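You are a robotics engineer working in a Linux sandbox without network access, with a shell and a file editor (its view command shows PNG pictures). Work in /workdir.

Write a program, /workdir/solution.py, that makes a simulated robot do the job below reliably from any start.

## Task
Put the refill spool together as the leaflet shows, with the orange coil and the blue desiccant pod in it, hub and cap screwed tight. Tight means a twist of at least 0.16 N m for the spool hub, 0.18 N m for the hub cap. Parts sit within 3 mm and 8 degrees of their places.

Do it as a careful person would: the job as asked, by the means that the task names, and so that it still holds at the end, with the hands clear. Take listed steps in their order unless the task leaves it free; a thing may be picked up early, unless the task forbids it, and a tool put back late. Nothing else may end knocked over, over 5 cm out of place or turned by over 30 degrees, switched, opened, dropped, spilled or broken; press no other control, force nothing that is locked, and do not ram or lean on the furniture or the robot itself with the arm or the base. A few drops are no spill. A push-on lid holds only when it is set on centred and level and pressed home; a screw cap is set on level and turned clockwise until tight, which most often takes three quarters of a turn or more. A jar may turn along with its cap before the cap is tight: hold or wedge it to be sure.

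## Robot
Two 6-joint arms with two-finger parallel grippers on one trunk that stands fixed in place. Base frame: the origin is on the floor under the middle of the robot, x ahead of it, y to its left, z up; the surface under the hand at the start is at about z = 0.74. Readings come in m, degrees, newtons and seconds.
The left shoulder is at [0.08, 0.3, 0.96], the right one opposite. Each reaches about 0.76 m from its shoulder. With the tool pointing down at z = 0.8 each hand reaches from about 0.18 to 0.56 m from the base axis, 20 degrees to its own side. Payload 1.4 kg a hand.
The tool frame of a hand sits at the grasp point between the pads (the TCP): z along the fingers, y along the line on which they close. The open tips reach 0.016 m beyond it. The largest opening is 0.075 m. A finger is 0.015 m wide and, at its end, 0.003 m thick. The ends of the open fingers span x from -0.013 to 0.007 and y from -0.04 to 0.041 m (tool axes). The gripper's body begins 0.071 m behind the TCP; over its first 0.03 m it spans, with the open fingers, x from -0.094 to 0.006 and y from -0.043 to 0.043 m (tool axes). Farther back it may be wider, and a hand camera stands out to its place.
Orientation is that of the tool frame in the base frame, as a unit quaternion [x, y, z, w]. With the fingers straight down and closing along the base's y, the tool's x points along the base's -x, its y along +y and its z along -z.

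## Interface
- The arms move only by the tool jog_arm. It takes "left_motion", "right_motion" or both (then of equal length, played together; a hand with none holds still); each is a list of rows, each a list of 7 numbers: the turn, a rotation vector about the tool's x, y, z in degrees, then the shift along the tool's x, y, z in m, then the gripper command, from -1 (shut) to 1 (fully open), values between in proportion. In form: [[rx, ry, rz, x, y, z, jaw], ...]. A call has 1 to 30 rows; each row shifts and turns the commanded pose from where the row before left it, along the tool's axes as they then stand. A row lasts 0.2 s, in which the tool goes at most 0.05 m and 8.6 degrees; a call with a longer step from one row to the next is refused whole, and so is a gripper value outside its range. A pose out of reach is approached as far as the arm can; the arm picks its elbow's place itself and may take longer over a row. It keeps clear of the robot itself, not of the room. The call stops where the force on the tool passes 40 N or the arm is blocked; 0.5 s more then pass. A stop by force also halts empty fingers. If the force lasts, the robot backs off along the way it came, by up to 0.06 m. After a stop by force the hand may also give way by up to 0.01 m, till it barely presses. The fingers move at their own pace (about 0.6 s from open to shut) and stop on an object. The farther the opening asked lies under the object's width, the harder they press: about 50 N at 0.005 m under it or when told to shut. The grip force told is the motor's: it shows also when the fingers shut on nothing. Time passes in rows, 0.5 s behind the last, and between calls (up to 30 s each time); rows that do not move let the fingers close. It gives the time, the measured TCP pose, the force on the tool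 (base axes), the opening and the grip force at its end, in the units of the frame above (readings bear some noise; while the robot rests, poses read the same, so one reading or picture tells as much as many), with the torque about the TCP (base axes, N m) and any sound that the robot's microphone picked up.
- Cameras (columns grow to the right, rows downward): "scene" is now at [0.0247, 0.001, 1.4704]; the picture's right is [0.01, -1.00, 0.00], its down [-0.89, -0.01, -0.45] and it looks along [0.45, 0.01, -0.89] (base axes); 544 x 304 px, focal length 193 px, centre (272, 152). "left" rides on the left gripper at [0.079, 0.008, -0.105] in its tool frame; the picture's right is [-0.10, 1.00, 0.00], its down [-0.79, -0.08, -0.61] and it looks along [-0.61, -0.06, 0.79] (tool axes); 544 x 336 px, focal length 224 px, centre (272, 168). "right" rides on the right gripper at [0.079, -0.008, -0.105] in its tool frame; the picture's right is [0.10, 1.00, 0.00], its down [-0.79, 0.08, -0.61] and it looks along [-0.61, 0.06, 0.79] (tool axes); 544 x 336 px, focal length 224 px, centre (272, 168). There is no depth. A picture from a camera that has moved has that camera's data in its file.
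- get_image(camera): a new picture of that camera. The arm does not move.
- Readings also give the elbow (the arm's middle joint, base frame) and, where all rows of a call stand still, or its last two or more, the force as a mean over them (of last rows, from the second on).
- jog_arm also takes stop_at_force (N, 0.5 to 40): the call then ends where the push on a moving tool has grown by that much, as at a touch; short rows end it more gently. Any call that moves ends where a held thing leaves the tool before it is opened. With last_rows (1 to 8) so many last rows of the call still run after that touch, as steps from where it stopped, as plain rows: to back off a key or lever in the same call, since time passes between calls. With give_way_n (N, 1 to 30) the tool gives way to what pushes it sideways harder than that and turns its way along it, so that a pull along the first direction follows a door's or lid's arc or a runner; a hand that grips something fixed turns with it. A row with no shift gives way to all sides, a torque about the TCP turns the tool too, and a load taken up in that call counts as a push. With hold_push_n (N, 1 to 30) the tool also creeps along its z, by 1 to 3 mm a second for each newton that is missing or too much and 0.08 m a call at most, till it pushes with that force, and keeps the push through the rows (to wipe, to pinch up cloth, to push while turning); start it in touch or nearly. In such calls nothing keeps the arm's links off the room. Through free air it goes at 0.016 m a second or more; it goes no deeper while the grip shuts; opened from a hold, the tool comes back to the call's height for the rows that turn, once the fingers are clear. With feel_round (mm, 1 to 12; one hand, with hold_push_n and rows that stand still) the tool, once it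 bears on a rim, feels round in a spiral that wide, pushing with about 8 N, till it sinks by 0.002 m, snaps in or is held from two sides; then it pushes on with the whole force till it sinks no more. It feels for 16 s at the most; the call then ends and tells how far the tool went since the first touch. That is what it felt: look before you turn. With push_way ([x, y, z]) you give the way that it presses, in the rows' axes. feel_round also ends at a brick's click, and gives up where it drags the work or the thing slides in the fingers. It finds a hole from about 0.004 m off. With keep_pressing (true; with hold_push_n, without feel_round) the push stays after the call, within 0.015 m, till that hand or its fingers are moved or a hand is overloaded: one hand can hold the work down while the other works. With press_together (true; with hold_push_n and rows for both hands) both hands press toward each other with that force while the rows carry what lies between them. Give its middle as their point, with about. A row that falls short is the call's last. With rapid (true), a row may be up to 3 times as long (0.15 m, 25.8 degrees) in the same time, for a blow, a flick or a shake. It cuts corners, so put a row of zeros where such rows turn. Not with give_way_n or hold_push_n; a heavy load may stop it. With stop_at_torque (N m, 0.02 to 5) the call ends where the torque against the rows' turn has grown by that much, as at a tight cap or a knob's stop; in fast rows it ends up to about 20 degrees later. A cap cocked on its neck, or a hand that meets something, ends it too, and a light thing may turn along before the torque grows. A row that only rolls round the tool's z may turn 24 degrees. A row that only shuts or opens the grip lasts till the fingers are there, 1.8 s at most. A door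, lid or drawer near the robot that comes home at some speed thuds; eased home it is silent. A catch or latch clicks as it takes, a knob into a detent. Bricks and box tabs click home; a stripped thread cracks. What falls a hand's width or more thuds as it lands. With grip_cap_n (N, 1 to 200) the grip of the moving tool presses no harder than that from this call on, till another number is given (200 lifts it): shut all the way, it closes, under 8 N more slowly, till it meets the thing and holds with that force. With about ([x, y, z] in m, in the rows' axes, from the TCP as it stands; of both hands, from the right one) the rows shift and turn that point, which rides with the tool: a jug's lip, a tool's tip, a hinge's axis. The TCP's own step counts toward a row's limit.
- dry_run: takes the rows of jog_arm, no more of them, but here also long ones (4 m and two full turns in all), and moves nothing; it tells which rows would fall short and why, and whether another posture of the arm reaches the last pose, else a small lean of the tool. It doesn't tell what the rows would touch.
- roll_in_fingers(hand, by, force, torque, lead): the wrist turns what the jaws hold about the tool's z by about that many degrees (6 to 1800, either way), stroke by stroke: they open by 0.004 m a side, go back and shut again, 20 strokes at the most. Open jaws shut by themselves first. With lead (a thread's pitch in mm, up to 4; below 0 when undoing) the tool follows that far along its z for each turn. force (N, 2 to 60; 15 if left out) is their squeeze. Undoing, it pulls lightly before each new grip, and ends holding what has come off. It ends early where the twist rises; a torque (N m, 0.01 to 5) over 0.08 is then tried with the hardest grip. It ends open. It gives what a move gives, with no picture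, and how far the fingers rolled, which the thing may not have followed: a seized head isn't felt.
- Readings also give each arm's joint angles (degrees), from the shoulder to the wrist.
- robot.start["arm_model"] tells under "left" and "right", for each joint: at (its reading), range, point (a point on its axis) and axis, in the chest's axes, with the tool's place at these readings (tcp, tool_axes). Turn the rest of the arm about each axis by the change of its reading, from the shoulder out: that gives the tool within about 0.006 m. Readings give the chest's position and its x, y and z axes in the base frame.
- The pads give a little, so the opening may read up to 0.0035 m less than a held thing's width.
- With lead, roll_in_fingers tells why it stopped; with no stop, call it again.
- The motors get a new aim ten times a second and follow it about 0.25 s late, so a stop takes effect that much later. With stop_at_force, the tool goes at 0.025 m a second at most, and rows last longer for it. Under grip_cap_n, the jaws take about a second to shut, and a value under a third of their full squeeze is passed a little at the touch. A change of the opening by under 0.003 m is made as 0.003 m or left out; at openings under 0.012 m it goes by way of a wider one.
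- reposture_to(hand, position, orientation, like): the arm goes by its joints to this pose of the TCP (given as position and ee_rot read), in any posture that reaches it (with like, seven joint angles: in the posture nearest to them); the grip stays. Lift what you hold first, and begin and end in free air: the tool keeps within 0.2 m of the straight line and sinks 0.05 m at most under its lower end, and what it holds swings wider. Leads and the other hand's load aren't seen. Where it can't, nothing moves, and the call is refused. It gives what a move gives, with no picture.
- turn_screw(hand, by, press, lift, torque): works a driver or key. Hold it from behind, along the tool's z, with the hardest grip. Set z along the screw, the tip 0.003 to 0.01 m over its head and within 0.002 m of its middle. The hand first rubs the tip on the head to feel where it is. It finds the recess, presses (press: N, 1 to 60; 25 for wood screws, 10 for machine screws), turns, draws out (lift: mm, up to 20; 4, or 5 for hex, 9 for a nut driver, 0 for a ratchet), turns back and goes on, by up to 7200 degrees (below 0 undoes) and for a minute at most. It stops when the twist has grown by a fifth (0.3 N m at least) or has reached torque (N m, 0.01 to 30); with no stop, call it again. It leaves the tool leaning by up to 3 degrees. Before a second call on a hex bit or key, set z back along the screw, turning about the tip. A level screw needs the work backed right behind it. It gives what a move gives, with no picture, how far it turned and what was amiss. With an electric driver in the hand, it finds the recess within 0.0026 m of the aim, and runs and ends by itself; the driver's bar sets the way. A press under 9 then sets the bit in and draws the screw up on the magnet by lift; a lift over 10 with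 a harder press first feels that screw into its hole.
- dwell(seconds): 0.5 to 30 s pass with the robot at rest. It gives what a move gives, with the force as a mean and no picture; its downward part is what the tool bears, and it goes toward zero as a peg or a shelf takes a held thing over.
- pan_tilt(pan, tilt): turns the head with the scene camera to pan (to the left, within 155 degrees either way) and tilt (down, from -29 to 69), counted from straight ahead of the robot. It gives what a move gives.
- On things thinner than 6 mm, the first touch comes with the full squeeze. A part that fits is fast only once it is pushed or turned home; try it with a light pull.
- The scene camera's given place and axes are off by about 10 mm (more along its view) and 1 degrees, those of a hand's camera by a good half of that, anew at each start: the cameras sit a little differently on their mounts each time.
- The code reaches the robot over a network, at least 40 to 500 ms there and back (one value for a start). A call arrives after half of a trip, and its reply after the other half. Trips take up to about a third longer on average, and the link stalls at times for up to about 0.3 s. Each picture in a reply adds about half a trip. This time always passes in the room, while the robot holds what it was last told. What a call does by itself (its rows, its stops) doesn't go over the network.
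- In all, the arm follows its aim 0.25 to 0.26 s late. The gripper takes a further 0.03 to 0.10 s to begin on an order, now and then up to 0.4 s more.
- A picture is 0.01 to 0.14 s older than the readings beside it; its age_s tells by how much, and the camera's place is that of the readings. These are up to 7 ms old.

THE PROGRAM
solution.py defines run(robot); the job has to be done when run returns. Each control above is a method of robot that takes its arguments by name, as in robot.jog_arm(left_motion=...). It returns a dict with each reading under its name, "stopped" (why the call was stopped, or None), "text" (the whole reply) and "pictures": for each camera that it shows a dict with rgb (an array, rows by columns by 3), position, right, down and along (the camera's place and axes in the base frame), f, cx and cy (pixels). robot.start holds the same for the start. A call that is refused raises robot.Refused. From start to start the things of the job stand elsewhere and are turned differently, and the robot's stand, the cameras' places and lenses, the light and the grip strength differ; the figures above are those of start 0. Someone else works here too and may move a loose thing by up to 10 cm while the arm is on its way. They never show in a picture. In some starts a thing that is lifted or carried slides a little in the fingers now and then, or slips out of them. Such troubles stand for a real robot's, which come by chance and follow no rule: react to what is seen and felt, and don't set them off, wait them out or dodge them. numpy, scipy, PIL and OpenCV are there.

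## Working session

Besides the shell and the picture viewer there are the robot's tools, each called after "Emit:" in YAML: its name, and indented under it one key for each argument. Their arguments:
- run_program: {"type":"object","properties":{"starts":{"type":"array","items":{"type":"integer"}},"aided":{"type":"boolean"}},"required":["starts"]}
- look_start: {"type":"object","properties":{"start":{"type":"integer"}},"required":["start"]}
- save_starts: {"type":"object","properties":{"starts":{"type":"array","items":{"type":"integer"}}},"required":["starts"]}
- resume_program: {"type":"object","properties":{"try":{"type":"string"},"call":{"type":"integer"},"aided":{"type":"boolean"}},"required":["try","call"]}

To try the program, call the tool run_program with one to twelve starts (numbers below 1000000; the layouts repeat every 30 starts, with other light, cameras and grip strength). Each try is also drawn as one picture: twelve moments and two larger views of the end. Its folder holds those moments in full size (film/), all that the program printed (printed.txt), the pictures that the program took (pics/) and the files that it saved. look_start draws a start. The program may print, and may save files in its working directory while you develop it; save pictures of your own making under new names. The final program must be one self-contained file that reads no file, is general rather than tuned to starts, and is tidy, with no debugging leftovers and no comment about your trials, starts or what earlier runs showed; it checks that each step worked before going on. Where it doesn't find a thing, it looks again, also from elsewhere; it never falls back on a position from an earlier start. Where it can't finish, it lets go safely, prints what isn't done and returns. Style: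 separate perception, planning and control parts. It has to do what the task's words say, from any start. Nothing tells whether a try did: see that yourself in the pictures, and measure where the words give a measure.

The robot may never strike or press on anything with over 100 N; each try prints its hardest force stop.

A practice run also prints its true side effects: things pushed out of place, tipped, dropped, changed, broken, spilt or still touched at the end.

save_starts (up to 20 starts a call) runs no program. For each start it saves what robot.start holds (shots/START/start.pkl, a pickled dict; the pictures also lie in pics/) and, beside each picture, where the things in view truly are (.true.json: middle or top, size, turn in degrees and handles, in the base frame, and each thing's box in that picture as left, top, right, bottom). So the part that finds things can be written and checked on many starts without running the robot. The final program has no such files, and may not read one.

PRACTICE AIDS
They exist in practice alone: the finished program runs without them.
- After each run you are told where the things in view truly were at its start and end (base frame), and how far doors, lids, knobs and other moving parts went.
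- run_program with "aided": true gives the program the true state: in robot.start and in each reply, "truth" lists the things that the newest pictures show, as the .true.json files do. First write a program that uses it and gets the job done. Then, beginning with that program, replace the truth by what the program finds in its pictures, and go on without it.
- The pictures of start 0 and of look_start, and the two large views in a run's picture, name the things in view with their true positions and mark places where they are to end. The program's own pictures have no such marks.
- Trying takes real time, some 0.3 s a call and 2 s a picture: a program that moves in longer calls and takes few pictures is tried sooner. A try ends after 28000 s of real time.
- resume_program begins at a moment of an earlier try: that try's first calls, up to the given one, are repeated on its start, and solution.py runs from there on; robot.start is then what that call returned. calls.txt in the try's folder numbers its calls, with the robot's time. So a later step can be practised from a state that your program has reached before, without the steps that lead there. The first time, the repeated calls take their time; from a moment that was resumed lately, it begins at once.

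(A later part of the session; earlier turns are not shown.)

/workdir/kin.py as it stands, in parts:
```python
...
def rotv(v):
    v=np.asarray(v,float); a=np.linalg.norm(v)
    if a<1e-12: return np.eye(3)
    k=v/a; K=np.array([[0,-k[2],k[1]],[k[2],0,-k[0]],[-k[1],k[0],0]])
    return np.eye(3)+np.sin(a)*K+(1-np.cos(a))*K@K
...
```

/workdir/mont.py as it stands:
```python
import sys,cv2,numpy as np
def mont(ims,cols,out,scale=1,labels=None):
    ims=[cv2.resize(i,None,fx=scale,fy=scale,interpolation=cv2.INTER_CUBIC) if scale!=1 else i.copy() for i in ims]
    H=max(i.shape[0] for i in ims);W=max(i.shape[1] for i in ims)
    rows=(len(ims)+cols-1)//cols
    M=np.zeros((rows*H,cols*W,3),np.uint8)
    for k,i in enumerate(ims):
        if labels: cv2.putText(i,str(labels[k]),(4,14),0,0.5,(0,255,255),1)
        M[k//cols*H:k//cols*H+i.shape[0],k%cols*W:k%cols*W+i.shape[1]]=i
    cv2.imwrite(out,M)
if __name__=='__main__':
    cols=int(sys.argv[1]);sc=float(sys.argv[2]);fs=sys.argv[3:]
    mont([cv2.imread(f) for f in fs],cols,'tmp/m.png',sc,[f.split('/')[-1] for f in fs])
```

Emit:
run_program:
  starts: [0,1,8]
  aided: true

```text
start 0: the program ran to its end; ended at 204 s after 127 calls; force stops 0; side effects: none; picture: runs/006_start0/film.png
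truly, at the start (base frame, m): spool base middle [0.409, 0.25, 0.748], turned 29.0 degrees; filament coil middle [0.383, 0.004, 0.757], turned -120.0 degrees; desiccant pod middle [0.542, -0.041, 0.765], turned -4.0 degrees; top flange middle [0.531, -0.299, 0.746], turned 125.0 degrees; spool hub middle [0.56, 0.058, 0.76], turned -165.0 degrees; hub cap middle [0.371, -0.229, 0.75], turned -69.0 degrees
truly, at the end (base frame, m): spool base middle [0.409, 0.25, 0.748], turned 29.0 degrees; filament coil middle [0.383, 0.004, 0.757], turned -120.0 degrees; desiccant pod middle [0.542, -0.041, 0.765], turned -4.0 degrees; top flange middle [0.531, -0.299, 0.746], turned 125.0 degrees; spool hub middle [0.56, 0.058, 0.76], turned -165.0 degrees; hub cap middle [0.371, -0.229, 0.75], turned -69.0 degrees
4 -0.3 -0.4] None
right [ 0.36 -0.28  0.9 ] [  3.  18. 102.  60.  90.   3.] [ 0.1 -0.6  0.5  0.4 -0.3 -0.4] None
right [ 0.36 -0.28  0.9 ] [  3.  18. 102.  60.  90.   3.] [ 0.1 -0.6  0.5  0.4 -0.3 -0.4] None
right [ 0.35  -0.007  0.873] [44. 39. 76. 61. 92. 25.] [ 0.2 -1.2  1.2 -0.7 -0.4 -0.5] None
right [ 0.35  -0.067  0.883] [ 38.  16. 108.  36.  80. -26.] [ 0.6  1.1 -0.2  0.2  0.9  0.8] None
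right [ 0.467 -0.317  0.867] [ -3.  28.  95.  41.  85. -18.] [ 0.1 -1.3  1.5 -1.1 -0.4 -0.7] None
right [ 0.49  -0.262  0.906] [ 4. 36. 73. 63. 99. 46.] [-0.2 -1.2  0.9 -0.2 -0.4 -0.4] None
right [ 0.45  -0.313  0.854] [ -3.  21. 110.  26.  85. -12.] [ 0.4  1.4 -1.1  1.1  0.8  0.6] None
right [ 0.368 -0.031  0.884] [ 43.  37.  77.  61.  88. -24.] [-0.1 -0.8  0.5 -0.4 -0.2  0.8] None
right [ 0.331 -0.069  0.879] [ 39.   9. 120.  25.  83. -14.] [ 0.4  1.1 -0.8  1.1  0.7 -0.6] None
right [0.353 0.01  0.869] [43. 42. 73. 64. 93. 54.] [-0.3 -0.9  1.  -0.5  0.2 -0.6] None
right [ 0.365 -0.008  0.892] [43. 46. 60. 73. 90.  9.] [-0.3 -1.1  1.  -0.6  0.5  0.6] None
right [ 0.468 -0.354  0.892] [-10.  25.  94.  46.  72. -49.] [ 0.4 -1.2  1.2 -0.1  1.   1.1] None
right [ 0.436 -0.315  0.876] [ -4.  10. 120.  19.  83. -12.] [-0.1  1.  -0.6  0.6 -0.2 -0.4] None
right [ 0.457 -0.259  0.892] [  8.  20. 101.  39. 104.  34.] [-0.3 -1.1  1.3 -1.1 -0.7 -0.7] None
right [ 0.335 -0.019  0.915] [45. 27. 85. 57. 94. 19.] [-0.1 -1.1  1.4 -1.   0.6  0.6] None
right [ 0.384 -0.016  0.864] [ 46.  46.  66.  68.  90. -46.] [-0.3 -1.1  1.1 -0.8  0.3  0.6] None
right [ 0.313 -0.033  0.881] [ 48.  15. 111.  34.  97.  19.] [-0.2  1.3 -0.7  0.5 -0.5 -0.6] None
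right [ 0.444 -0.275  0.904] [  6.  13. 109.  33.  99.  19.] [-0.1 -0.9  1.1 -0.1 -0.6 -0.4] None
right [ 0.33  -0.048  0.876] [ 43.  17. 109.  34.  90.  -1.] [-0.4 -0.6  0.9 -1.1  0.4  0.5] None
right [0.285 0.002 0.916] [ 60.  13. 106.  43. 117.  54.] [-0.6  0.2  0.9 -0.9 -1.  -1.1] None
right [ 0.502 -0.303  0.869] [ 0. 50. 58. 69. 90. -7.] [ 0.2 -0.8  0.3 -0.5  0.7  0.7] None
right [ 0.499 -0.299  0.847] [ 0. 48. 66. 62. 90. -1.] [ 0.1  0.6 -1.3  0.5  0.3 -0.3] None
right [ 0.298 -0.05   0.902] [ 49.  -0. 126.  21.  99.  14.] [-0.6  1.2 -1.4  1.2 -0.9 -0.7] None
right [ 0.52  -0.316  0.847] [  4.  58.  49.  75.  94. -53.] [ 0.1 -1.2  1.2 -0.8 -0.6  0.8] None
right [ 0.36 -0.28  0.92] [ 3. 17. 99. 64. 90.  3.] [ 0.4  1.6 -1.2  0.5  0.5 -0.5] None
right [ 0.25 -0.52  0.96] [-49.  14.  94.  73.  90.  -4.] [ 0.  -0.9  0.9 -0.4  0.5  0.6] None

start 1: the program ran to its end; ended at 211 s after 127 calls; force stops 0; side effects: none; picture: runs/006_start1/film.png
truly, at the start (base frame, m): spool base middle [0.336, 0.128, 0.748], turned 176.0 degrees; filament coil middle [0.497, 0.165, 0.757], turned -78.0 degrees; desiccant pod middle [0.41, -0.136, 0.765], turned -91.0 degrees; top flange middle [0.436, -0.269, 0.746], turned -23.0 degrees; spool hub middle [0.335, 0.283, 0.76], turned -92.0 degrees; hub cap middle [0.311, -0.12, 0.75], turned 58.0 degrees
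truly, at the end (base frame, m): spool base middle [0.336, 0.128, 0.748], turned 176.0 degrees; filament coil middle [0.497, 0.165, 0.757], turned -78.0 degrees; desiccant pod middle [0.41, -0.136, 0.765], turned -91.0 degrees; top flange middle [0.436, -0.269, 0.746], turned -23.0 degrees; spool hub middle [0.335, 0.283, 0.76], turned -92.0 degrees; hub cap middle [0.311, -0.12, 0.75], turned 58.0 degrees
.28  0.9 ] [  3.  18. 102.  60.  90.   3.] [-0.1 -0.8  0.7  0.3 -0.4 -0.4] None
right [ 0.36 -0.28  0.9 ] [  3.  18. 102.  60.  90.   3.] [-0.1 -0.8  0.7  0.3 -0.4 -0.4] None
right [ 0.36  -0.286  0.872] [  2.   2. 128.  29.  86. -10.] [ 0.4  0.8 -0.9  1.1  0.4  0.5] None
right [ 0.391 -0.319  0.867] [ -4.  14. 114.  41.  77. -51.] [ 0.5 -1.3  1.6 -1.   0.6  0.4] None
right [ 0.382 -0.259  0.906] [  7.  12. 108.  49.  94.  17.] [-0.3  0.9  0.8 -0.5 -0.4 -0.9] None
right [0.329 0.046 0.856] [ 50.  31.  93.  36.  77. -32.] [-0.1 -1.5  1.7 -1.   0.8  0.6] None
right [0.303 0.044 0.87 ] [ 54.  23. 104.  27.  83. -13.] [-0.3  1.  -0.5  0.7 -0.6 -0.7] None
right [0.348 0.045 0.894] [ 48.  33.  81.  50.  72. -48.] [ 0.5 -1.3  1.3 -0.8  0.8  0.7] None
right [ 0.38  -0.296  0.887] [  1.  10. 114.  42.  84. -24.] [ 0.3  0.7 -0.  -0.1 -0.5 -0.8] None
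right [ 0.359 -0.235  0.892] [ 16.   1. 124.  36. 105.  37.] [-0.6  1.1 -0.7 -0.3 -0.8 -0.8] None
right [ 0.418 -0.278  0.87 ] [  7.  39.  80.  69.  93. -21.] [ 0.3 -1.4  1.2 -0.6  0.5  0.3] None
right [ 0.375 -0.202  0.89 ] [ 23.  10. 114.  46. 116.  69.] [-0.4  1.1 -0.9  0.1 -0.9 -0.8] None
right [ 0.362 -0.277  0.865] [  4.   4. 127.  29.  90.  -1.] [ 0.2  0.4 -0.6  0.5  0.6  0.4] None
right [ 0.41  -0.281  0.869] [  5.  27.  96.  54.  89. -19.] [-0.2 -1.   1.2 -0.5  0.2  0.5] None
right [ 0.404 -0.272  0.847] [  5.  28. 101.  48.  90.  -0.] [ 0.1 -1.  -0.4  0.3 -0.5 -0.5] None
right [ 0.426 -0.287  0.847] [  9.  34.  92.  57.  94. -52.] [-0.3 -1.   1.  -0.5 -0.7  0.7] None
right [ 0.334 -0.256  0.897] [ 13. -16. 142.  21. 102.  17.] [-0.4  0.9 -0.9  1.  -0.6 -0.8] None
right [ 0.417 -0.268  0.868] [ 4. 46. 70. 78. 88.  6.] [ 0.5 -1.1  0.8 -0.8  0.8  0.9] None
right [ 0.391 -0.258  0.859] [  6.  20. 108.  43.  93.  20.] [-0.3  1.6 -0.8  0.5 -0.7 -0.5] None
right [ 0.363 -0.227  0.851] [ 17.   8. 127.  28. 108.  45.] [-0.3  1.5 -1.2  1.1 -0.6 -0.5] None
right [ 0.384 -0.286  0.878] [  3.  14. 112.  43.  87. -15.] [ 0.8 -1.   1.1 -0.6  0.9  0.8] None
right [ 0.404 -0.213  0.857] [ 15.  22. 106.  48. 105.  75.] [-0.3 -0.9  1.4 -0.9 -0.4 -0.5] None
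right [ 0.378 -0.256  0.903] [  8.  10. 110.  47.  95.  19.] [ 0.5  1.  -0.6 -0.3  0.7  1. ] None
right [ 0.4   -0.233  0.889] [  9.  19. 102.  53.  99.  54.] [-0.3 -0.9  1.  -0.6 -0.6 -0.7] None
right [ 0.36 -0.28  0.92] [ 3. 17. 98. 64. 90.  3.] [ 0.7  0.7  1.  -0.5  0.8  0.9] None
right [ 0.25 -0.52  0.96] [-49.  14.  94.  73.  90.  -4.] [ 0.1 -1.1  1.1 -0.4  0.7  0.6] None

start 8: the program ran to its end; ended at 200 s after 127 calls; force stops 0; side effects: none; picture: runs/006_start8/film.png
truly, at the start (base frame, m): spool base middle [0.31, -0.01, 0.748], turned 97.0 degrees; filament coil middle [0.493, 0.02, 0.757], turned -31.0 degrees; desiccant pod middle [0.375, -0.15, 0.765], turned 54.0 degrees; top flange middle [0.528, -0.233, 0.746], turned 77.0 degrees; spool hub middle [0.368, 0.231, 0.76], turned -74.0 degrees; hub cap middle [0.338, -0.226, 0.75], turned 55.0 degrees
truly, at the end (base frame, m): spool base middle [0.31, -0.01, 0.748], turned 97.0 degrees; filament coil middle [0.493, 0.02, 0.757], turned -31.0 degrees; desiccant pod middle [0.375, -0.15, 0.765], turned 54.0 degrees; top flange middle [0.528, -0.233, 0.746], turned 77.0 degrees; spool hub middle [0.368, 0.231, 0.76], turned -74.0 degrees; hub cap middle [0.338, -0.226, 0.75], turned 55.0 degrees
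4 -0.3 -0.4] None
right [ 0.36 -0.28  0.9 ] [  3.  18. 102.  60.  90.   3.] [-0.1 -0.7  0.6  0.5 -0.3 -0.4] None
right [ 0.36 -0.28  0.9 ] [  3.  18. 102.  60.  90.   3.] [-0.  -0.8  0.6  0.5 -0.3 -0.4] None
right [ 0.467 -0.26   0.867] [  5.  28.  95.  41.  85. -18.] [-0.4 -1.2  1.3  0.5  0.6  0.6] None
right [ 0.482 -0.202  0.906] [12. 36. 72. 63. 99. 46.] [-0.3 -1.2  0.9 -0.5 -0.6 -0.6] None
right [ 0.292 -0.019  0.863] [48. 35. 85. 61. 89. 20.] [-0.1 -1.3  1.4 -0.8  0.5  0.5] None
right [ 0.291 -0.09   0.856] [ 39.   7. 127.  27.  76. -35.] [ 0.3  1.  -0.6  0.6  0.7  0.6] None
right [ 0.29  -0.042  0.875] [49. 24. 99. 51. 89. -8.] [-0.3 -1.2  1.2 -0.7 -0.8 -0.6] None
right [ 0.487 -0.041  0.901] [ 31.  56.  39.  76.  79. -52.] [ 0.1 -1.1  0.4 -0.3  0.5  0.6] None
right [ 0.477 -0.264  0.892] [  5.  31.  83.  53.  84. -26.] [ 0.1  1.5 -0.5  0.5 -0.6 -0.6] None
right [ 0.303 -0.095  0.884] [ 36.   5. 121.  37.  72. -47.] [-0.2  1.1 -0.6  0.4  0.6  0.7] None
right [ 0.434 -0.024  0.862] [36. 38. 81. 42. 90. -0.] [-0.4 -1.5  1.7 -1.3 -0.8 -0.4] None
right [ 0.488 -0.208  0.854] [11. 42. 76. 56. 96. 42.] [ 0.1 -1.3  1.1 -0.6 -0.7 -0.6] None
right [ 0.443 -0.23   0.892] [ 11.  16. 107.  33.  95.  12.] [-0.2  1.3 -0.6  0.6  0.4  0.4] None
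right [0.415 0.03  0.881] [ 45.  44.  66.  56. 107.  50.] [-0.  -1.8  2.2 -1.4 -0.9 -0.6] None
right [ 0.438 -0.237  0.904] [ 10.  12. 110.  31.  93.   7.] [ 0.2  1.4 -0.7  0.8  0.5  0.4] None
right [ 0.294 -0.074  0.879] [ 44.  11. 115.  40.  81. -32.] [-0.3 -0.8  0.8 -0.3  0.4  0.5] None
right [ 0.263 -0.1    0.87 ] [ 40. -11. 144.  14.  78. -18.] [ 0.2  1.  -0.7  1.   0.3 -0.7] None
right [ 0.496 -0.228  0.876] [ 8. 48. 60. 68. 91. 17.] [ 0.3 -1.3  1.  -0.5 -0.8 -0.6] None
right [ 0.448 -0.24   0.859] [  9.  21. 109.  28.  91.   3.] [-0.3  1.6 -0.9  0.9 -0.5  0.6] None
right [0.219 0.02  0.866] [ 71.  22. 104.  53. 120.  89.] [-0.  -1.3  1.4 -1.  -1.1 -0.8] None
right [ 0.444 -0.255  0.868] [  6.  17. 112.  26.  86.  -8.] [ 0.2 -0.9  1.1 -1.1  0.5  0.6] None
right [ 0.495 -0.201  0.859] [11. 43. 71. 60. 97. 55.] [-0.2 -1.5  1.6 -1.1 -0.8 -0.8] None
right [ 0.295 -0.04   0.884] [ 49.  25.  95.  56.  89. -15.] [-0.3  1.2 -0.4 -0.7  0.4  0.6] None
right [ 0.46  -0.066  0.893] [ 27.  32.  84.  42.  72. -38.] [ 0.  -1.7  2.1  0.2  0.8  0.7] None
right [ 0.36 -0.28  0.92] [ 3. 17. 99. 64. 90.  3.] [ 0.2  1.3 -0.3 -0.6 -0.8 -0.6] None
right [ 0.25 -0.52  0.96] [-49.  14.  94.  73.  90.  -4.] [ 0.1 -0.9  1.5 -1.  -0.1  0.5] None
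```

```bash
cd /workdir; cat > dev.py <<'EOF'
import pickle,cv2,numpy as np
from kin import *
from mont import mont
np.set_printoptions(precision=4, suppress=True, linewidth=200)
def load(run):
    """list of dicts: tag, cam name, pic, last reading, truth"""
    log=pickle.load(open(f'runs/{run}/log.pkl','rb'))
    out=[];last=log[0][1];truth={}
    for tag,r in log:
        if 'left_position' in r: last=r
        for t in r.get('truth') or []: truth[t['name']]=t
        if tag.startswith('pic'):
            for c,p in r['pictures'].items():
                out.append(dict(tag=tag[4:],cam=c,pic=p,rd=last,truth=dict(truth)))
    return log[0][1],out
EOF
python3 -c "
from dev import *
s,P=load('006_start1')
J=[p for p in P if p['tag']=='jaw' and p['cam']=='left']
print([p['rd']['left_finger_gap'] for p in J])
ims=[(255*(p['pic']['rgb'][:,:,::-1]/255.)**0.6).astype(np.uint8)[100:,60:480] for p in J]
S=[p['pic']['rgb'][40:276,60:480,::-1] for p in P if p['tag']=='survey']
mont([ims[0],ims[2],ims[5],S[0]],2,'tmp/m.png',2)
"
```

```text
[0.075, 0.06, 0.0451, 0.0299, 0.015, 0.0, 0.075]
```

View /workdir/tmp/m.png

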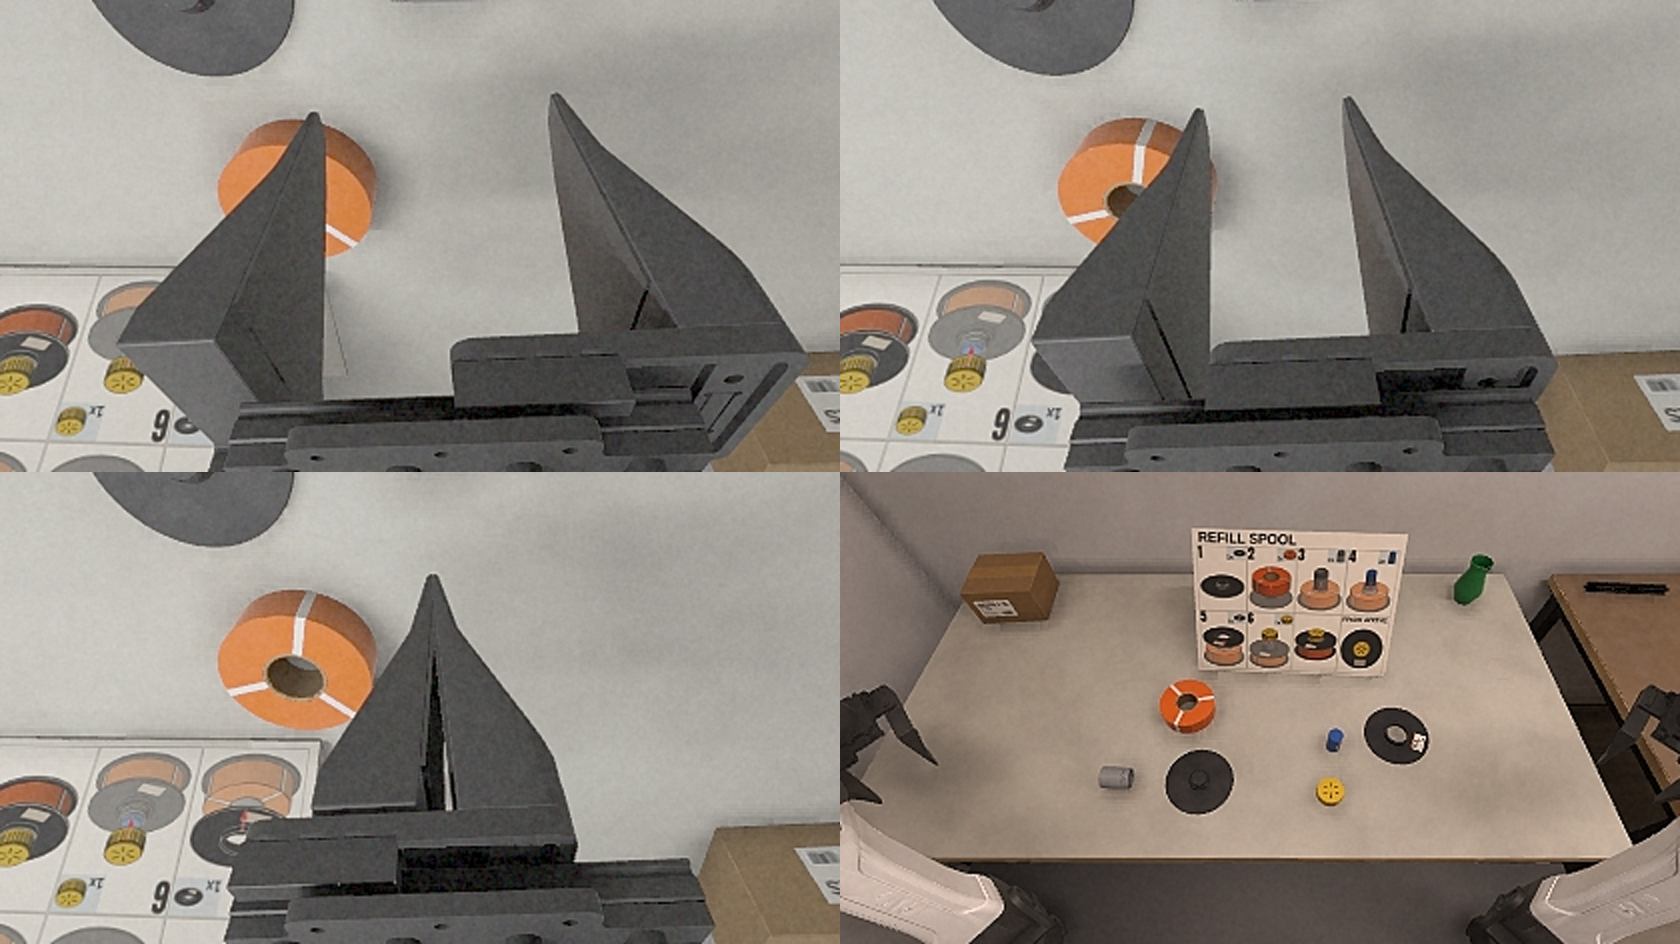

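```bash
cd /workdir; cat > tmp/tips.py <<'EOF'
import sys; sys.path.insert(0,'.')
from dev import *
# mean picture of the gripper and spread of the given mount
for h in ('left','right'):
    ims=[];M=[]
    for i in range(30):
        s=pickle.load(open(f'shots/{i}/start.pkl','rb'))
        p=s['pictures'][h]
        R=Rot.from_quat(s[h+'_ee_rot']).as_matrix()
        M.append(np.r_[R.T@(p['position']-s[h+'_position']),R.T@p['right'],R.T@p['along']])
        ims.append(p['rgb'])
    M=np.array(M);print(h,M.mean(0),M.std(0))
    g=np.array(ims).astype(float)
    if h=='left': A=[i[120:200,170:360,::-1] for i in ims]
mont(A[:24],4,'tmp/m.png',2,list(range(24)))
EOF
python3 tmp/tips.py
```

```text
left [ 0.0792  0.0076 -0.1044 -0.0978  0.9952 -0.     -0.6097 -0.0599  0.7904] [0.0007 0.0006 0.0002 0.0013 0.0001 0.001  0.0008 0.0011 0.0007]
right [ 0.0792 -0.008  -0.1055  0.0969  0.9953 -0.0004 -0.6093  0.0596  0.7906] [0.0007 0.0007 0.0003 0.0014 0.0001 0.0011 0.001  0.0013 0.0008]
```

View /workdir/tmp/m.png

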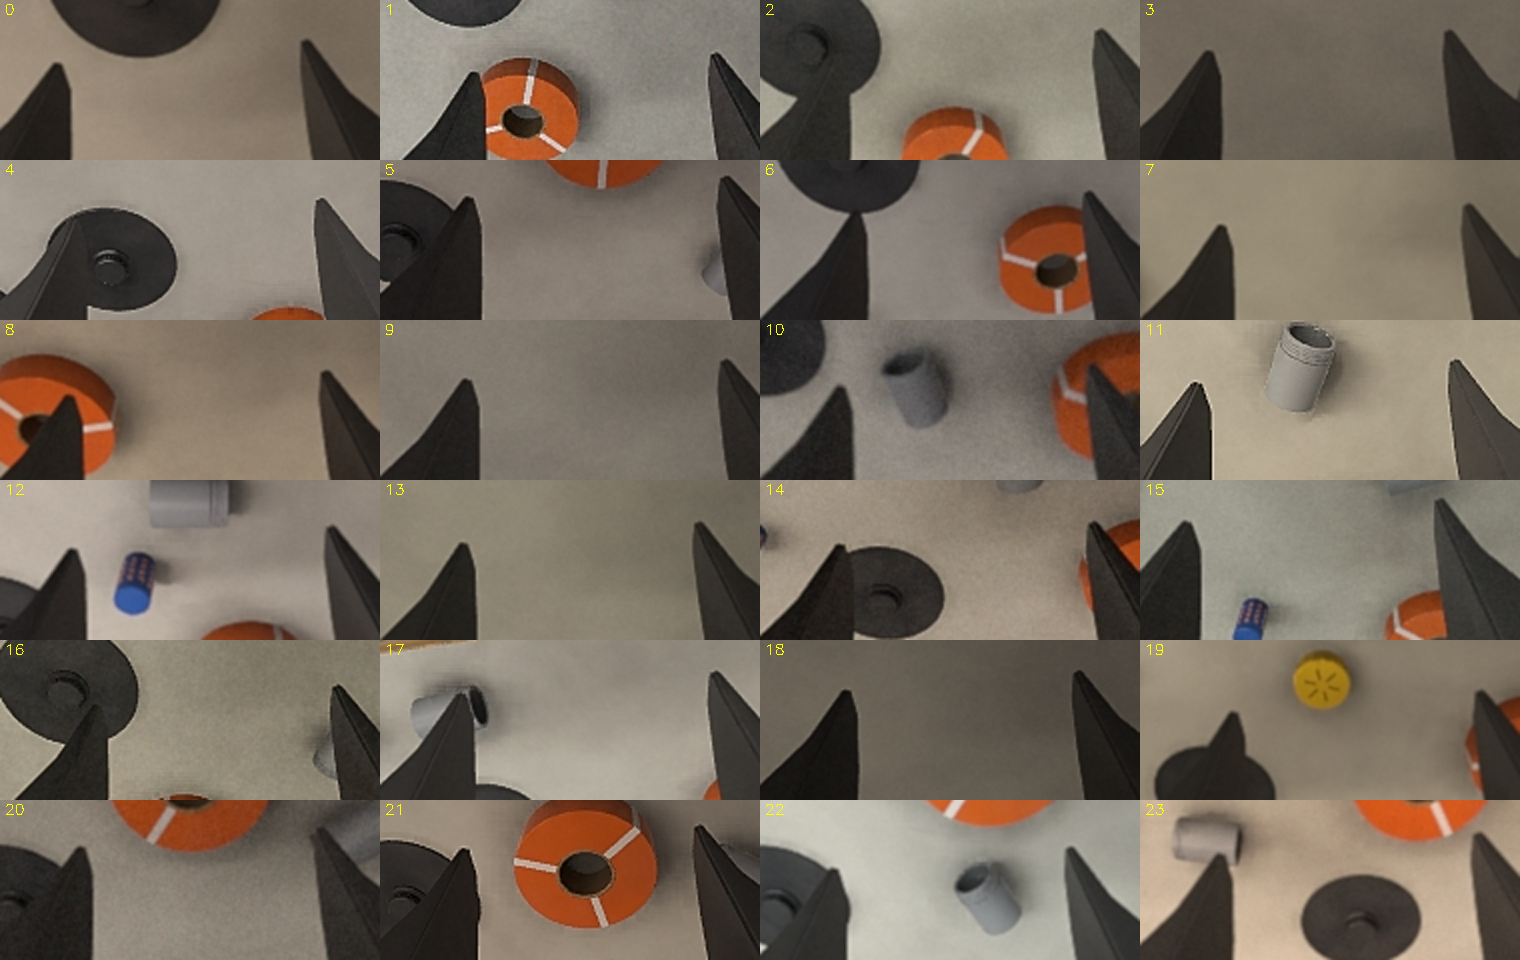

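```bash
cd /workdir; cat > tmp/fing.py <<'EOF'
import sys; sys.path.insert(0,'.')
from dev import *
from scipy.ndimage import map_coordinates, gaussian_filter1d
NOM={'left':(np.array([0.0792,0.0078,-0.105]),np.array([-0.0975,0.9952,0]),np.array([-0.6095,-0.0597,0.7905])),
     'right':(np.array([0.0792,-0.0078,-0.105]),np.array([0.0975,0.9952,0]),np.array([-0.6095,0.0597,0.7905]))}
def mount(h):
    c,r,a=NOM[h]; r=r/np.linalg.norm(r); a=a-r*(a@r); a/=np.linalg.norm(a)
    return c,np.c_[r,np.cross(a,r),a]
if __name__=='__main__':
  res={}
  for run in ('006_start0','006_start1','006_start8'):
    s,P=load(run)
    for h in ('left','right'):
        J=[p for p in P if p['tag']=='jaw' and p['cam']==h][:5]
        c,R=mount(h)
        # rectified: rows = angle phi about y, cols = tan of y
        phi=np.radians(np.arange(28,62,0.25)); ty=np.arange(-1.0,1.0,0.002)
        D=np.stack(np.broadcast_arrays(-np.sin(phi)[:,None],ty[None,:],np.cos(phi)[:,None]),-1)@R
        uv=224.4*D[...,:2]/D[...,2:]+[271.5,167.5]
        rect=[map_coordinates(p['pic']['rgb'].astype(float).mean(2),[uv[...,1],uv[...,0]],order=1) for p in J]
        gaps=np.array([p['rd'][h+'_finger_gap'] for p in J])
        res[run,h]=(rect,gaps)
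  pickle.dump((phi,ty,res),open('tmp/rect.pkl','wb'))
  mont([cv2.cvtColor(res[k][0][j].astype(np.uint8),cv2.COLOR_GRAY2BGR) for k in res for j in (0,)],1,'tmp/m.png',1.3,list(res))
EOF
python3 tmp/fing.py
```

```text
(no output)
```

View /workdir/tmp/m.png

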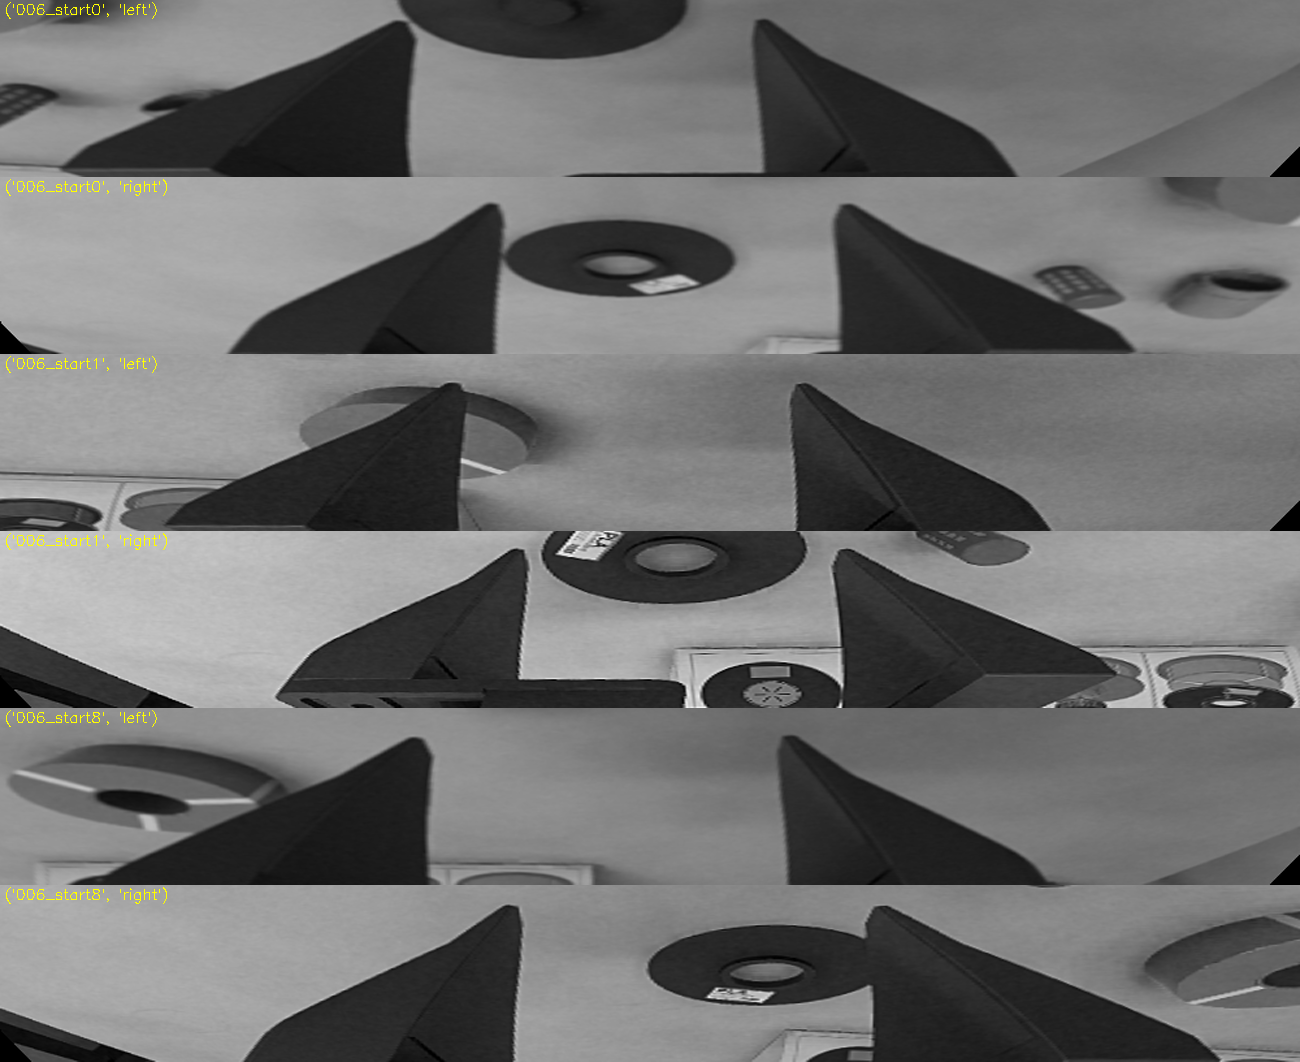

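```bash
cd /workdir; cat > tmp/fing2.py <<'EOF'
import sys; sys.path.insert(0,'.'); sys.path.insert(0,'tmp')
from dev import *
from fing import mount
from scipy.ndimage import gaussian_filter1d, label
phi,ty,res=pickle.load(open('tmp/rect.pkl','rb'))
for key,(rect,gaps) in res.items():
    run,h=key; c,_=mount(h)
    print(key)
    top=None
    rows=[]
    # thresholds
    T=[]
    for r in rect:
        T.append(r<0.5*(np.percentile(r,10)+np.percentile(r,60)))
    for row in range(0,len(phi),1):
        out=[]
        for side in (-1,1):
            E=[]
            for r,g,t in zip(rect,gaps,T):
                rho=0.14
                j0=int(np.searchsorted(ty,(side*(g/2+0.002)-c[1])/rho))
                d=gaussian_filter1d(r[row],1.5,order=1)
                idx=np.nonzero(t[row])[0]
                if len(idx)==0: continue
                j=idx[np.argmin(abs(idx-j0))]
                if abs(j-j0)>35: continue
                a=j;b=j
                while a>1 and t[row,a-1]: a-=1
                while b<len(ty)-2 and t[row,b+1]: b+=1
                th=0.5*(np.median(r[row,a:b+1])+r[row,max(a-12,0)]); 
                def sub(k,sg):
                    lo=max(k-8,0);w=np.maximum(sg*d[lo:k+9],0)**2
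                    return np.interp((w*np.arange(lo,lo+len(w))).sum()/w.sum(),np.arange(len(ty)),ty)
                E.append((g,sub(a,-1),sub(b,1)))
            E=np.array(E)
            if len(E)<4: out+= [np.nan]*6; continue
            for col in ((2,1) if side<0 else (1,2)):
                k=np.polyfit(side*E[:,0]/2,E[:,col],1); e=np.abs(np.polyval(k,side*E[:,0]/2)-E[:,col]).max()
                rho=1/k[0]; X=c+rho*np.array([-np.sin(phi[row]),k[1],np.cos(phi[row])])
                out+=list(X*1000) if e<0.003 else [np.nan]*3
        rows.append(out)
    rows=np.array(rows)
    ok=np.nonzero(np.isfinite(rows).sum(1)>=6)[0]
    if key in (('006_start0','left'),('006_start8','left'),('006_start8','right')):
        for i in list(ok[1:14:3])+list(ok[20::14]): print('%.1f'%np.degrees(phi[i]),rows[i].round(1))
EOF
python3 tmp/fing2.py 2>/dev/null
```

```text
('006_start0', 'left')
28.2 [-28774.9   3491.2  53595.1 -74510.1 -61106.1 138712.5      nan      nan      nan      nan      nan      nan]
29.0 [-190667.6   22202.4  344011.4  -25512.5  -20315.7   46063.6       nan       nan       nan       nan       nan       nan]
29.8 [ 28804.4  -3171.4 -50363.7 -11608.9  -8976.1  20344.9      nan      nan      nan      nan      nan      nan]
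30.5 [ 12091.8  -1225.1 -20498.3  -8207.2  -6141.8  13962.6      nan      nan      nan      nan      nan      nan]
31.3 [ 18465.6  -1729.  -30404.8  -7281.2  -5254.3  12024.6      nan      nan      nan      nan      nan      nan]
33.0 [ 6419.3  -403.9 -9867.9 -3585.4 -2362.7  5538.      nan     nan     nan     nan     nan     nan]
41.2 [-15.6  -7.3   3.1   5.1 -17.9 -20.5 -15.6  -6.7   3.1   6.5   4.1 -22.1]
44.8 [-21.1  -7.3  -3.8   5.  -22.  -30.1 -21.   -6.4  -3.9   6.5   8.3 -31.7]
48.2 [-26.8  -7.6 -10.4   nan   nan   nan -26.5  -6.  -10.7   6.5  11.9 -40.1]
51.8 [-32.9  -8.  -16.6   5.1 -28.8 -46.6 -32.4  -5.5 -17.    6.5  15.1 -47.7]
55.2 [-38.4  -8.2 -23.4   5.2 -31.5 -53.7 -37.8  -5.1 -23.8   5.   17.7 -53.5]
58.8 [-45.1  -8.7 -29.6   5.3 -31.9 -60.2 -44.1  -4.5 -30.2   4.2  18.3 -59.5]
('006_start0', 'right')
('006_start1', 'left')
('006_start1', 'right')
('006_start8', 'left')
33.5 [ nan  nan  nan  nan  nan  nan  3.9 -1.9  8.7  5.6  0.6  6.2]
34.2 [ 1.8 -2.6  8.7  3.4 -6.   6.3  2.3 -2.   8.   5.2  1.2  3.6]
35.0 [-0.6 -2.7  8.9  3.6 -6.4  2.9  0.7 -2.1  7.2  5.4  1.7  0.4]
35.8 [-2.6 -2.5  8.6  3.6 -7.   0.1 -2.  -2.1  7.7  5.2  2.3 -2.3]
36.5 [-4.7 -2.5  8.4  3.3 -7.6 -2.5 -4.6 -2.   8.2  5.3  2.8 -5.1]
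38.2 [ -8.8  -2.5   6.7   3.4  -8.7  -8.8  -8.1  -1.9   5.8   5.3   3.9 -11.2]
41.8 [-14.4  -2.4  -0.1   3.4 -11.2 -20.1 -14.8  -1.7   0.3   5.9   6.5 -22.9]
45.2 [-20.2  -2.3  -6.5   nan   nan   nan -20.6  -1.6  -6.1   5.9  10.6 -32.3]
48.8 [-26.   -2.7 -12.8   3.9 -18.6 -39.  -26.   -1.1 -12.7   6.1  14.1 -40.9]
52.2 [-31.8  -3.  -19.1   3.6 -22.  -46.5 -31.9  -0.6 -19.    5.9  17.4 -48.3]
55.8 [-37.7  -3.3 -25.4   3.5 -25.  -53.5 -37.4  -0.2 -25.6   5.9  20.2 -55.1]
59.3 [-43.8  -3.6 -31.8   3.5 -27.6 -60.  -43.3   0.4 -32.1   4.1  22.5 -60.3]
('006_start8', 'right')
32.2 [ 5.9  1.6 11.1  7.1 -1.4  9.3  5.8  2.  11.3  6.8  5.1  9.8]
33.0 [ 4.1  1.8 10.6  7.3 -2.   5.8  2.8  2.3 12.6  6.7  5.7  6.6]
33.8 [ 1.9  1.7 10.6  7.3 -2.5  2.6  0.9  2.2 12.2  6.8  6.1  3.3]
34.5 [-0.3  1.7 10.7  7.4 -3.  -0.5 -1.3  2.1 12.1  6.4  6.9  0.9]
35.2 [-2.2  1.8 10.2  7.3 -3.5 -3.3 -3.2  1.9 11.5  6.7  7.2 -2.4]
37.0 [-6.1  1.7  8.1  7.3 -4.6 -9.5  nan  nan  nan  nan  nan  nan]
47.2 [-24.3   1.   -9.4   7.3 -14.9 -38.6   nan   nan   nan   6.5  19.  -37.8]
50.8 [-29.4   0.6 -16.3   7.2 -18.1 -46.2   nan   nan   nan   6.5  22.2 -45.6]
54.2 [-35.2   0.3 -22.6   7.1 -20.9 -53.1 -36.1   3.3 -22.    6.4  25.2 -52.6]
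57.7 [-41.8  -0.4 -28.6   5.3 -22.8 -58.4 -41.4   3.5 -28.9   5.9  27.9 -58.7]
61.3 [-47.4  -0.6 -35.6   5.  -23.  -64.3   nan   nan   nan   nan   nan   nan]
```

```bash
cd /workdir; cat > tmp/fing3.py <<'EOF'
import sys; sys.path.insert(0,'.'); sys.path.insert(0,'tmp')
from dev import *
from fing import mount
from scipy.ndimage import gaussian_filter1d
from scipy.optimize import least_squares
from scipy.sparse import lil_matrix
def edges(img,uv,n,reach):
    s=np.arange(-reach-3,reach+3.01,0.5); t=np.c_[-n[:,1],n[:,0]]
    prof=0
    for k in (-1,0,1):
        P=(uv[:,None]+s[None,:,None]*n[:,None]+0.7*k*t[:,None]).astype(np.float32)
        prof=prof+cv2.remap(img,P[...,0],P[...,1],cv2.INTER_LINEAR,borderMode=cv2.BORDER_REPLICATE)/3
    d=gaussian_filter1d(prof,1.6,axis=1,order=1)*2
    sc=d*np.exp(-0.5*(s/reach)**2); sc[:,abs(s)>reach]=-1e9
    i=sc.argmax(1); r=np.arange(len(i))
    for _ in range(2):
        i=np.clip(i+(d[r,i+1]>d[r,i])*1-((d[r,i-1]>d[r,i])&(d[r,i+1]<=d[r,i]))*1,2,len(s)-3)
    a,b,c=d[r,i-1],d[r,i],d[r,i+1]
    off=s[i]+0.5*np.clip(0.5*(a-c)/np.minimum(a-2*b+c,-1e-9),-1,1)
    return off,b
V0=np.array([[-.043,.002,-.029],[-.0125,0,.002],[-.005,0,.008],[.0055,0,.011],[.006,.003,.011],[.006,.0052,-.010],[.006,.0085,-.022],[.006,.020,-.051]])
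NS=[10,2,3,2,5,3,10]
def samples(V,gap):
    X=[];T=[]
    for side in (-1,1):
        W=V.copy();W[:,1]=side*(W[:,1]+gap/2)
        for i,n in enumerate(NS):
            for a in (np.arange(n)+.5)/n:
                X.append(W[i]*(1-a)+W[i+1]*a);T.append((W[i+1]-W[i])*side)
    return np.array(X),np.array(T)
def proj(X,h,m):
    c,R=mount(h);R=rotv(m[3:])@R;Y=(X-c-m[:3])@R
    return 224.4*Y[:,:2]/Y[:,2:]+[271.5,167.5]
data=[];keys={}
for i in range(30):
    s=pickle.load(open(f'shots/{i}/start.pkl','rb'))
    for h in ('left','right'):
        keys[i,h]=len(keys); data.append((keys[i,h],h,s['pictures'][h]['rgb'],s[h+'_finger_gap']))
for st in (0,1,8):
    s,P=load(f'006_start{st}')
    for p in P:
        if p['tag']=='jaw' and p['rd'][p['cam']+'_finger_gap']>0.01: data.append((keys[st,p['cam']],p['cam'],p['pic']['rgb'],p['rd'][p['cam']+'_finger_gap']))
data=[(k,h,im.astype(np.float32).max(2),g) for k,h,im,g in data]
M=np.zeros((len(keys),6));V=V0.copy()
sig=np.array([.004]*3+[.01]*3)
def measure(k,h,im,g,reach):
    X,T=samples(V,g);uv=proj(X,h,M[k]);t=proj(X+1e-3*T,h,M[k])-uv;t/=np.linalg.norm(t,axis=1)[:,None]
    n=np.c_[t[:,1],-t[:,0]]
    off,st=edges(im,uv,n,reach)
    return uv+off[:,None]*n,n,(st>0.05*np.median(im))*1.
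for it,reach in enumerate((14,8,4,2.5,2,2,2)):
    ms=[measure(*d,reach) for d in data]
    free=it>=3
    def res(x):
        Mx=x[:M.size].reshape(-1,6)*sig;Vx=V0+x[M.size:].reshape(-1,3)*.003 if free else V
        r=[];cache={}
        for (k,h,im,g),(e,n,w) in zip(data,ms):
            if g not in cache: cache[g]=samples(Vx,g)[0]
            r.append(((proj(cache[g],h,Mx[k])-e)*n).sum(1)*w/0.4)
        return np.concatenate(r),x
    x=np.r_[(M/sig).ravel(),((V-V0)/.003).ravel()]
    for gn in range(3):
        r,_=res(x);N=len(ms[0][2]);J=np.zeros((len(r),len(x)))
        for j in range(6):
            y=x.copy();y[j:M.size:6]+=1e-3;d=(res(y)[0]-r)/1e-3
            for i,dd in enumerate(data): J[i*N:(i+1)*N,dd[0]*6+j]=d[i*N:(i+1)*N]
        if free:
            for j in range(M.size,len(x)):
                y=x.copy();y[j]+=1e-3;J[:,j]=(res(y)[0]-r)/1e-3
        w=1/(1+(r/(reach*.7))**2)
        x-=np.linalg.solve(J.T@(J*w[:,None])+np.eye(len(x)),J.T@(w*r)+x)
    M=x[:M.size].reshape(-1,6)*sig
    if free: V=V0+x[M.size:].reshape(-1,3)*.003
    print(reach,np.median(abs(r[r!=0]))*.4)
print((V*1000).round(1))
for j,h in enumerate(('left','right')):
    print(h,'mean',(M[j::2].mean(0)*[1e3,1e3,1e3,57,57,57]).round(2),'std',(M[j::2].std(0)*[1e3,1e3,1e3,57,57,57]).round(2))
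for st in (0,1,8):
    for h in ('left','right'): print(st,h,(M[keys[st,h]]*[1e3,1e3,1e3,57,57,57]).round(1))
pickle.dump((V,{k:M[i] for k,i in keys.items()}),open('tmp/mounts.pkl','wb'))
EOF
time python3 tmp/fing3.py
```

```text
14 0.42852106538740276
8 0.24004445553198328
4 0.21170982580101871
2.5 0.08340230708787066
2 0.07002328535768743
2 0.06757643414410608
2 0.06757739040960703
[[-44.3   2.  -28.2]
 [-17.7   0.2   0.9]
 [ -5.2   0.1  14.8]
 [  4.8   0.3  15.2]
 [  5.5   2.8  15.3]
 [  5.5   7.2  -9.7]
 [  5.7   7.7 -12.8]
 [  5.9  23.4 -50.6]]
left mean [-0.45  1.07  0.05 -0.04  0.07  0.02] std [3.67 3.24 5.77 0.29 0.31 0.33]
right mean [ 0.98 -0.01 -1.53 -0.12 -0.1  -0.01] std [5.25 3.75 5.99 0.37 0.46 0.41]
0 left [-0.3  6.5  0.6 -0.4  0.1  0.2]
0 right [ 4.4  4.7  0.2  0.5 -0.1  0.1]
1 left [ 6.  -2.8 -1.9  0.1  0.3 -0.2]
1 right [  7.2   0.4 -12.6  -0.   -0.1  -0. ]
8 left [ 0.5  2.7  6.3 -0.2  0.2  0.6]
8 right [-0.7 -2.5  3.8 -0.2 -0.4 -0.3]
real	0m8.576s
user	0m10.625s
sys	0m0.354s
```

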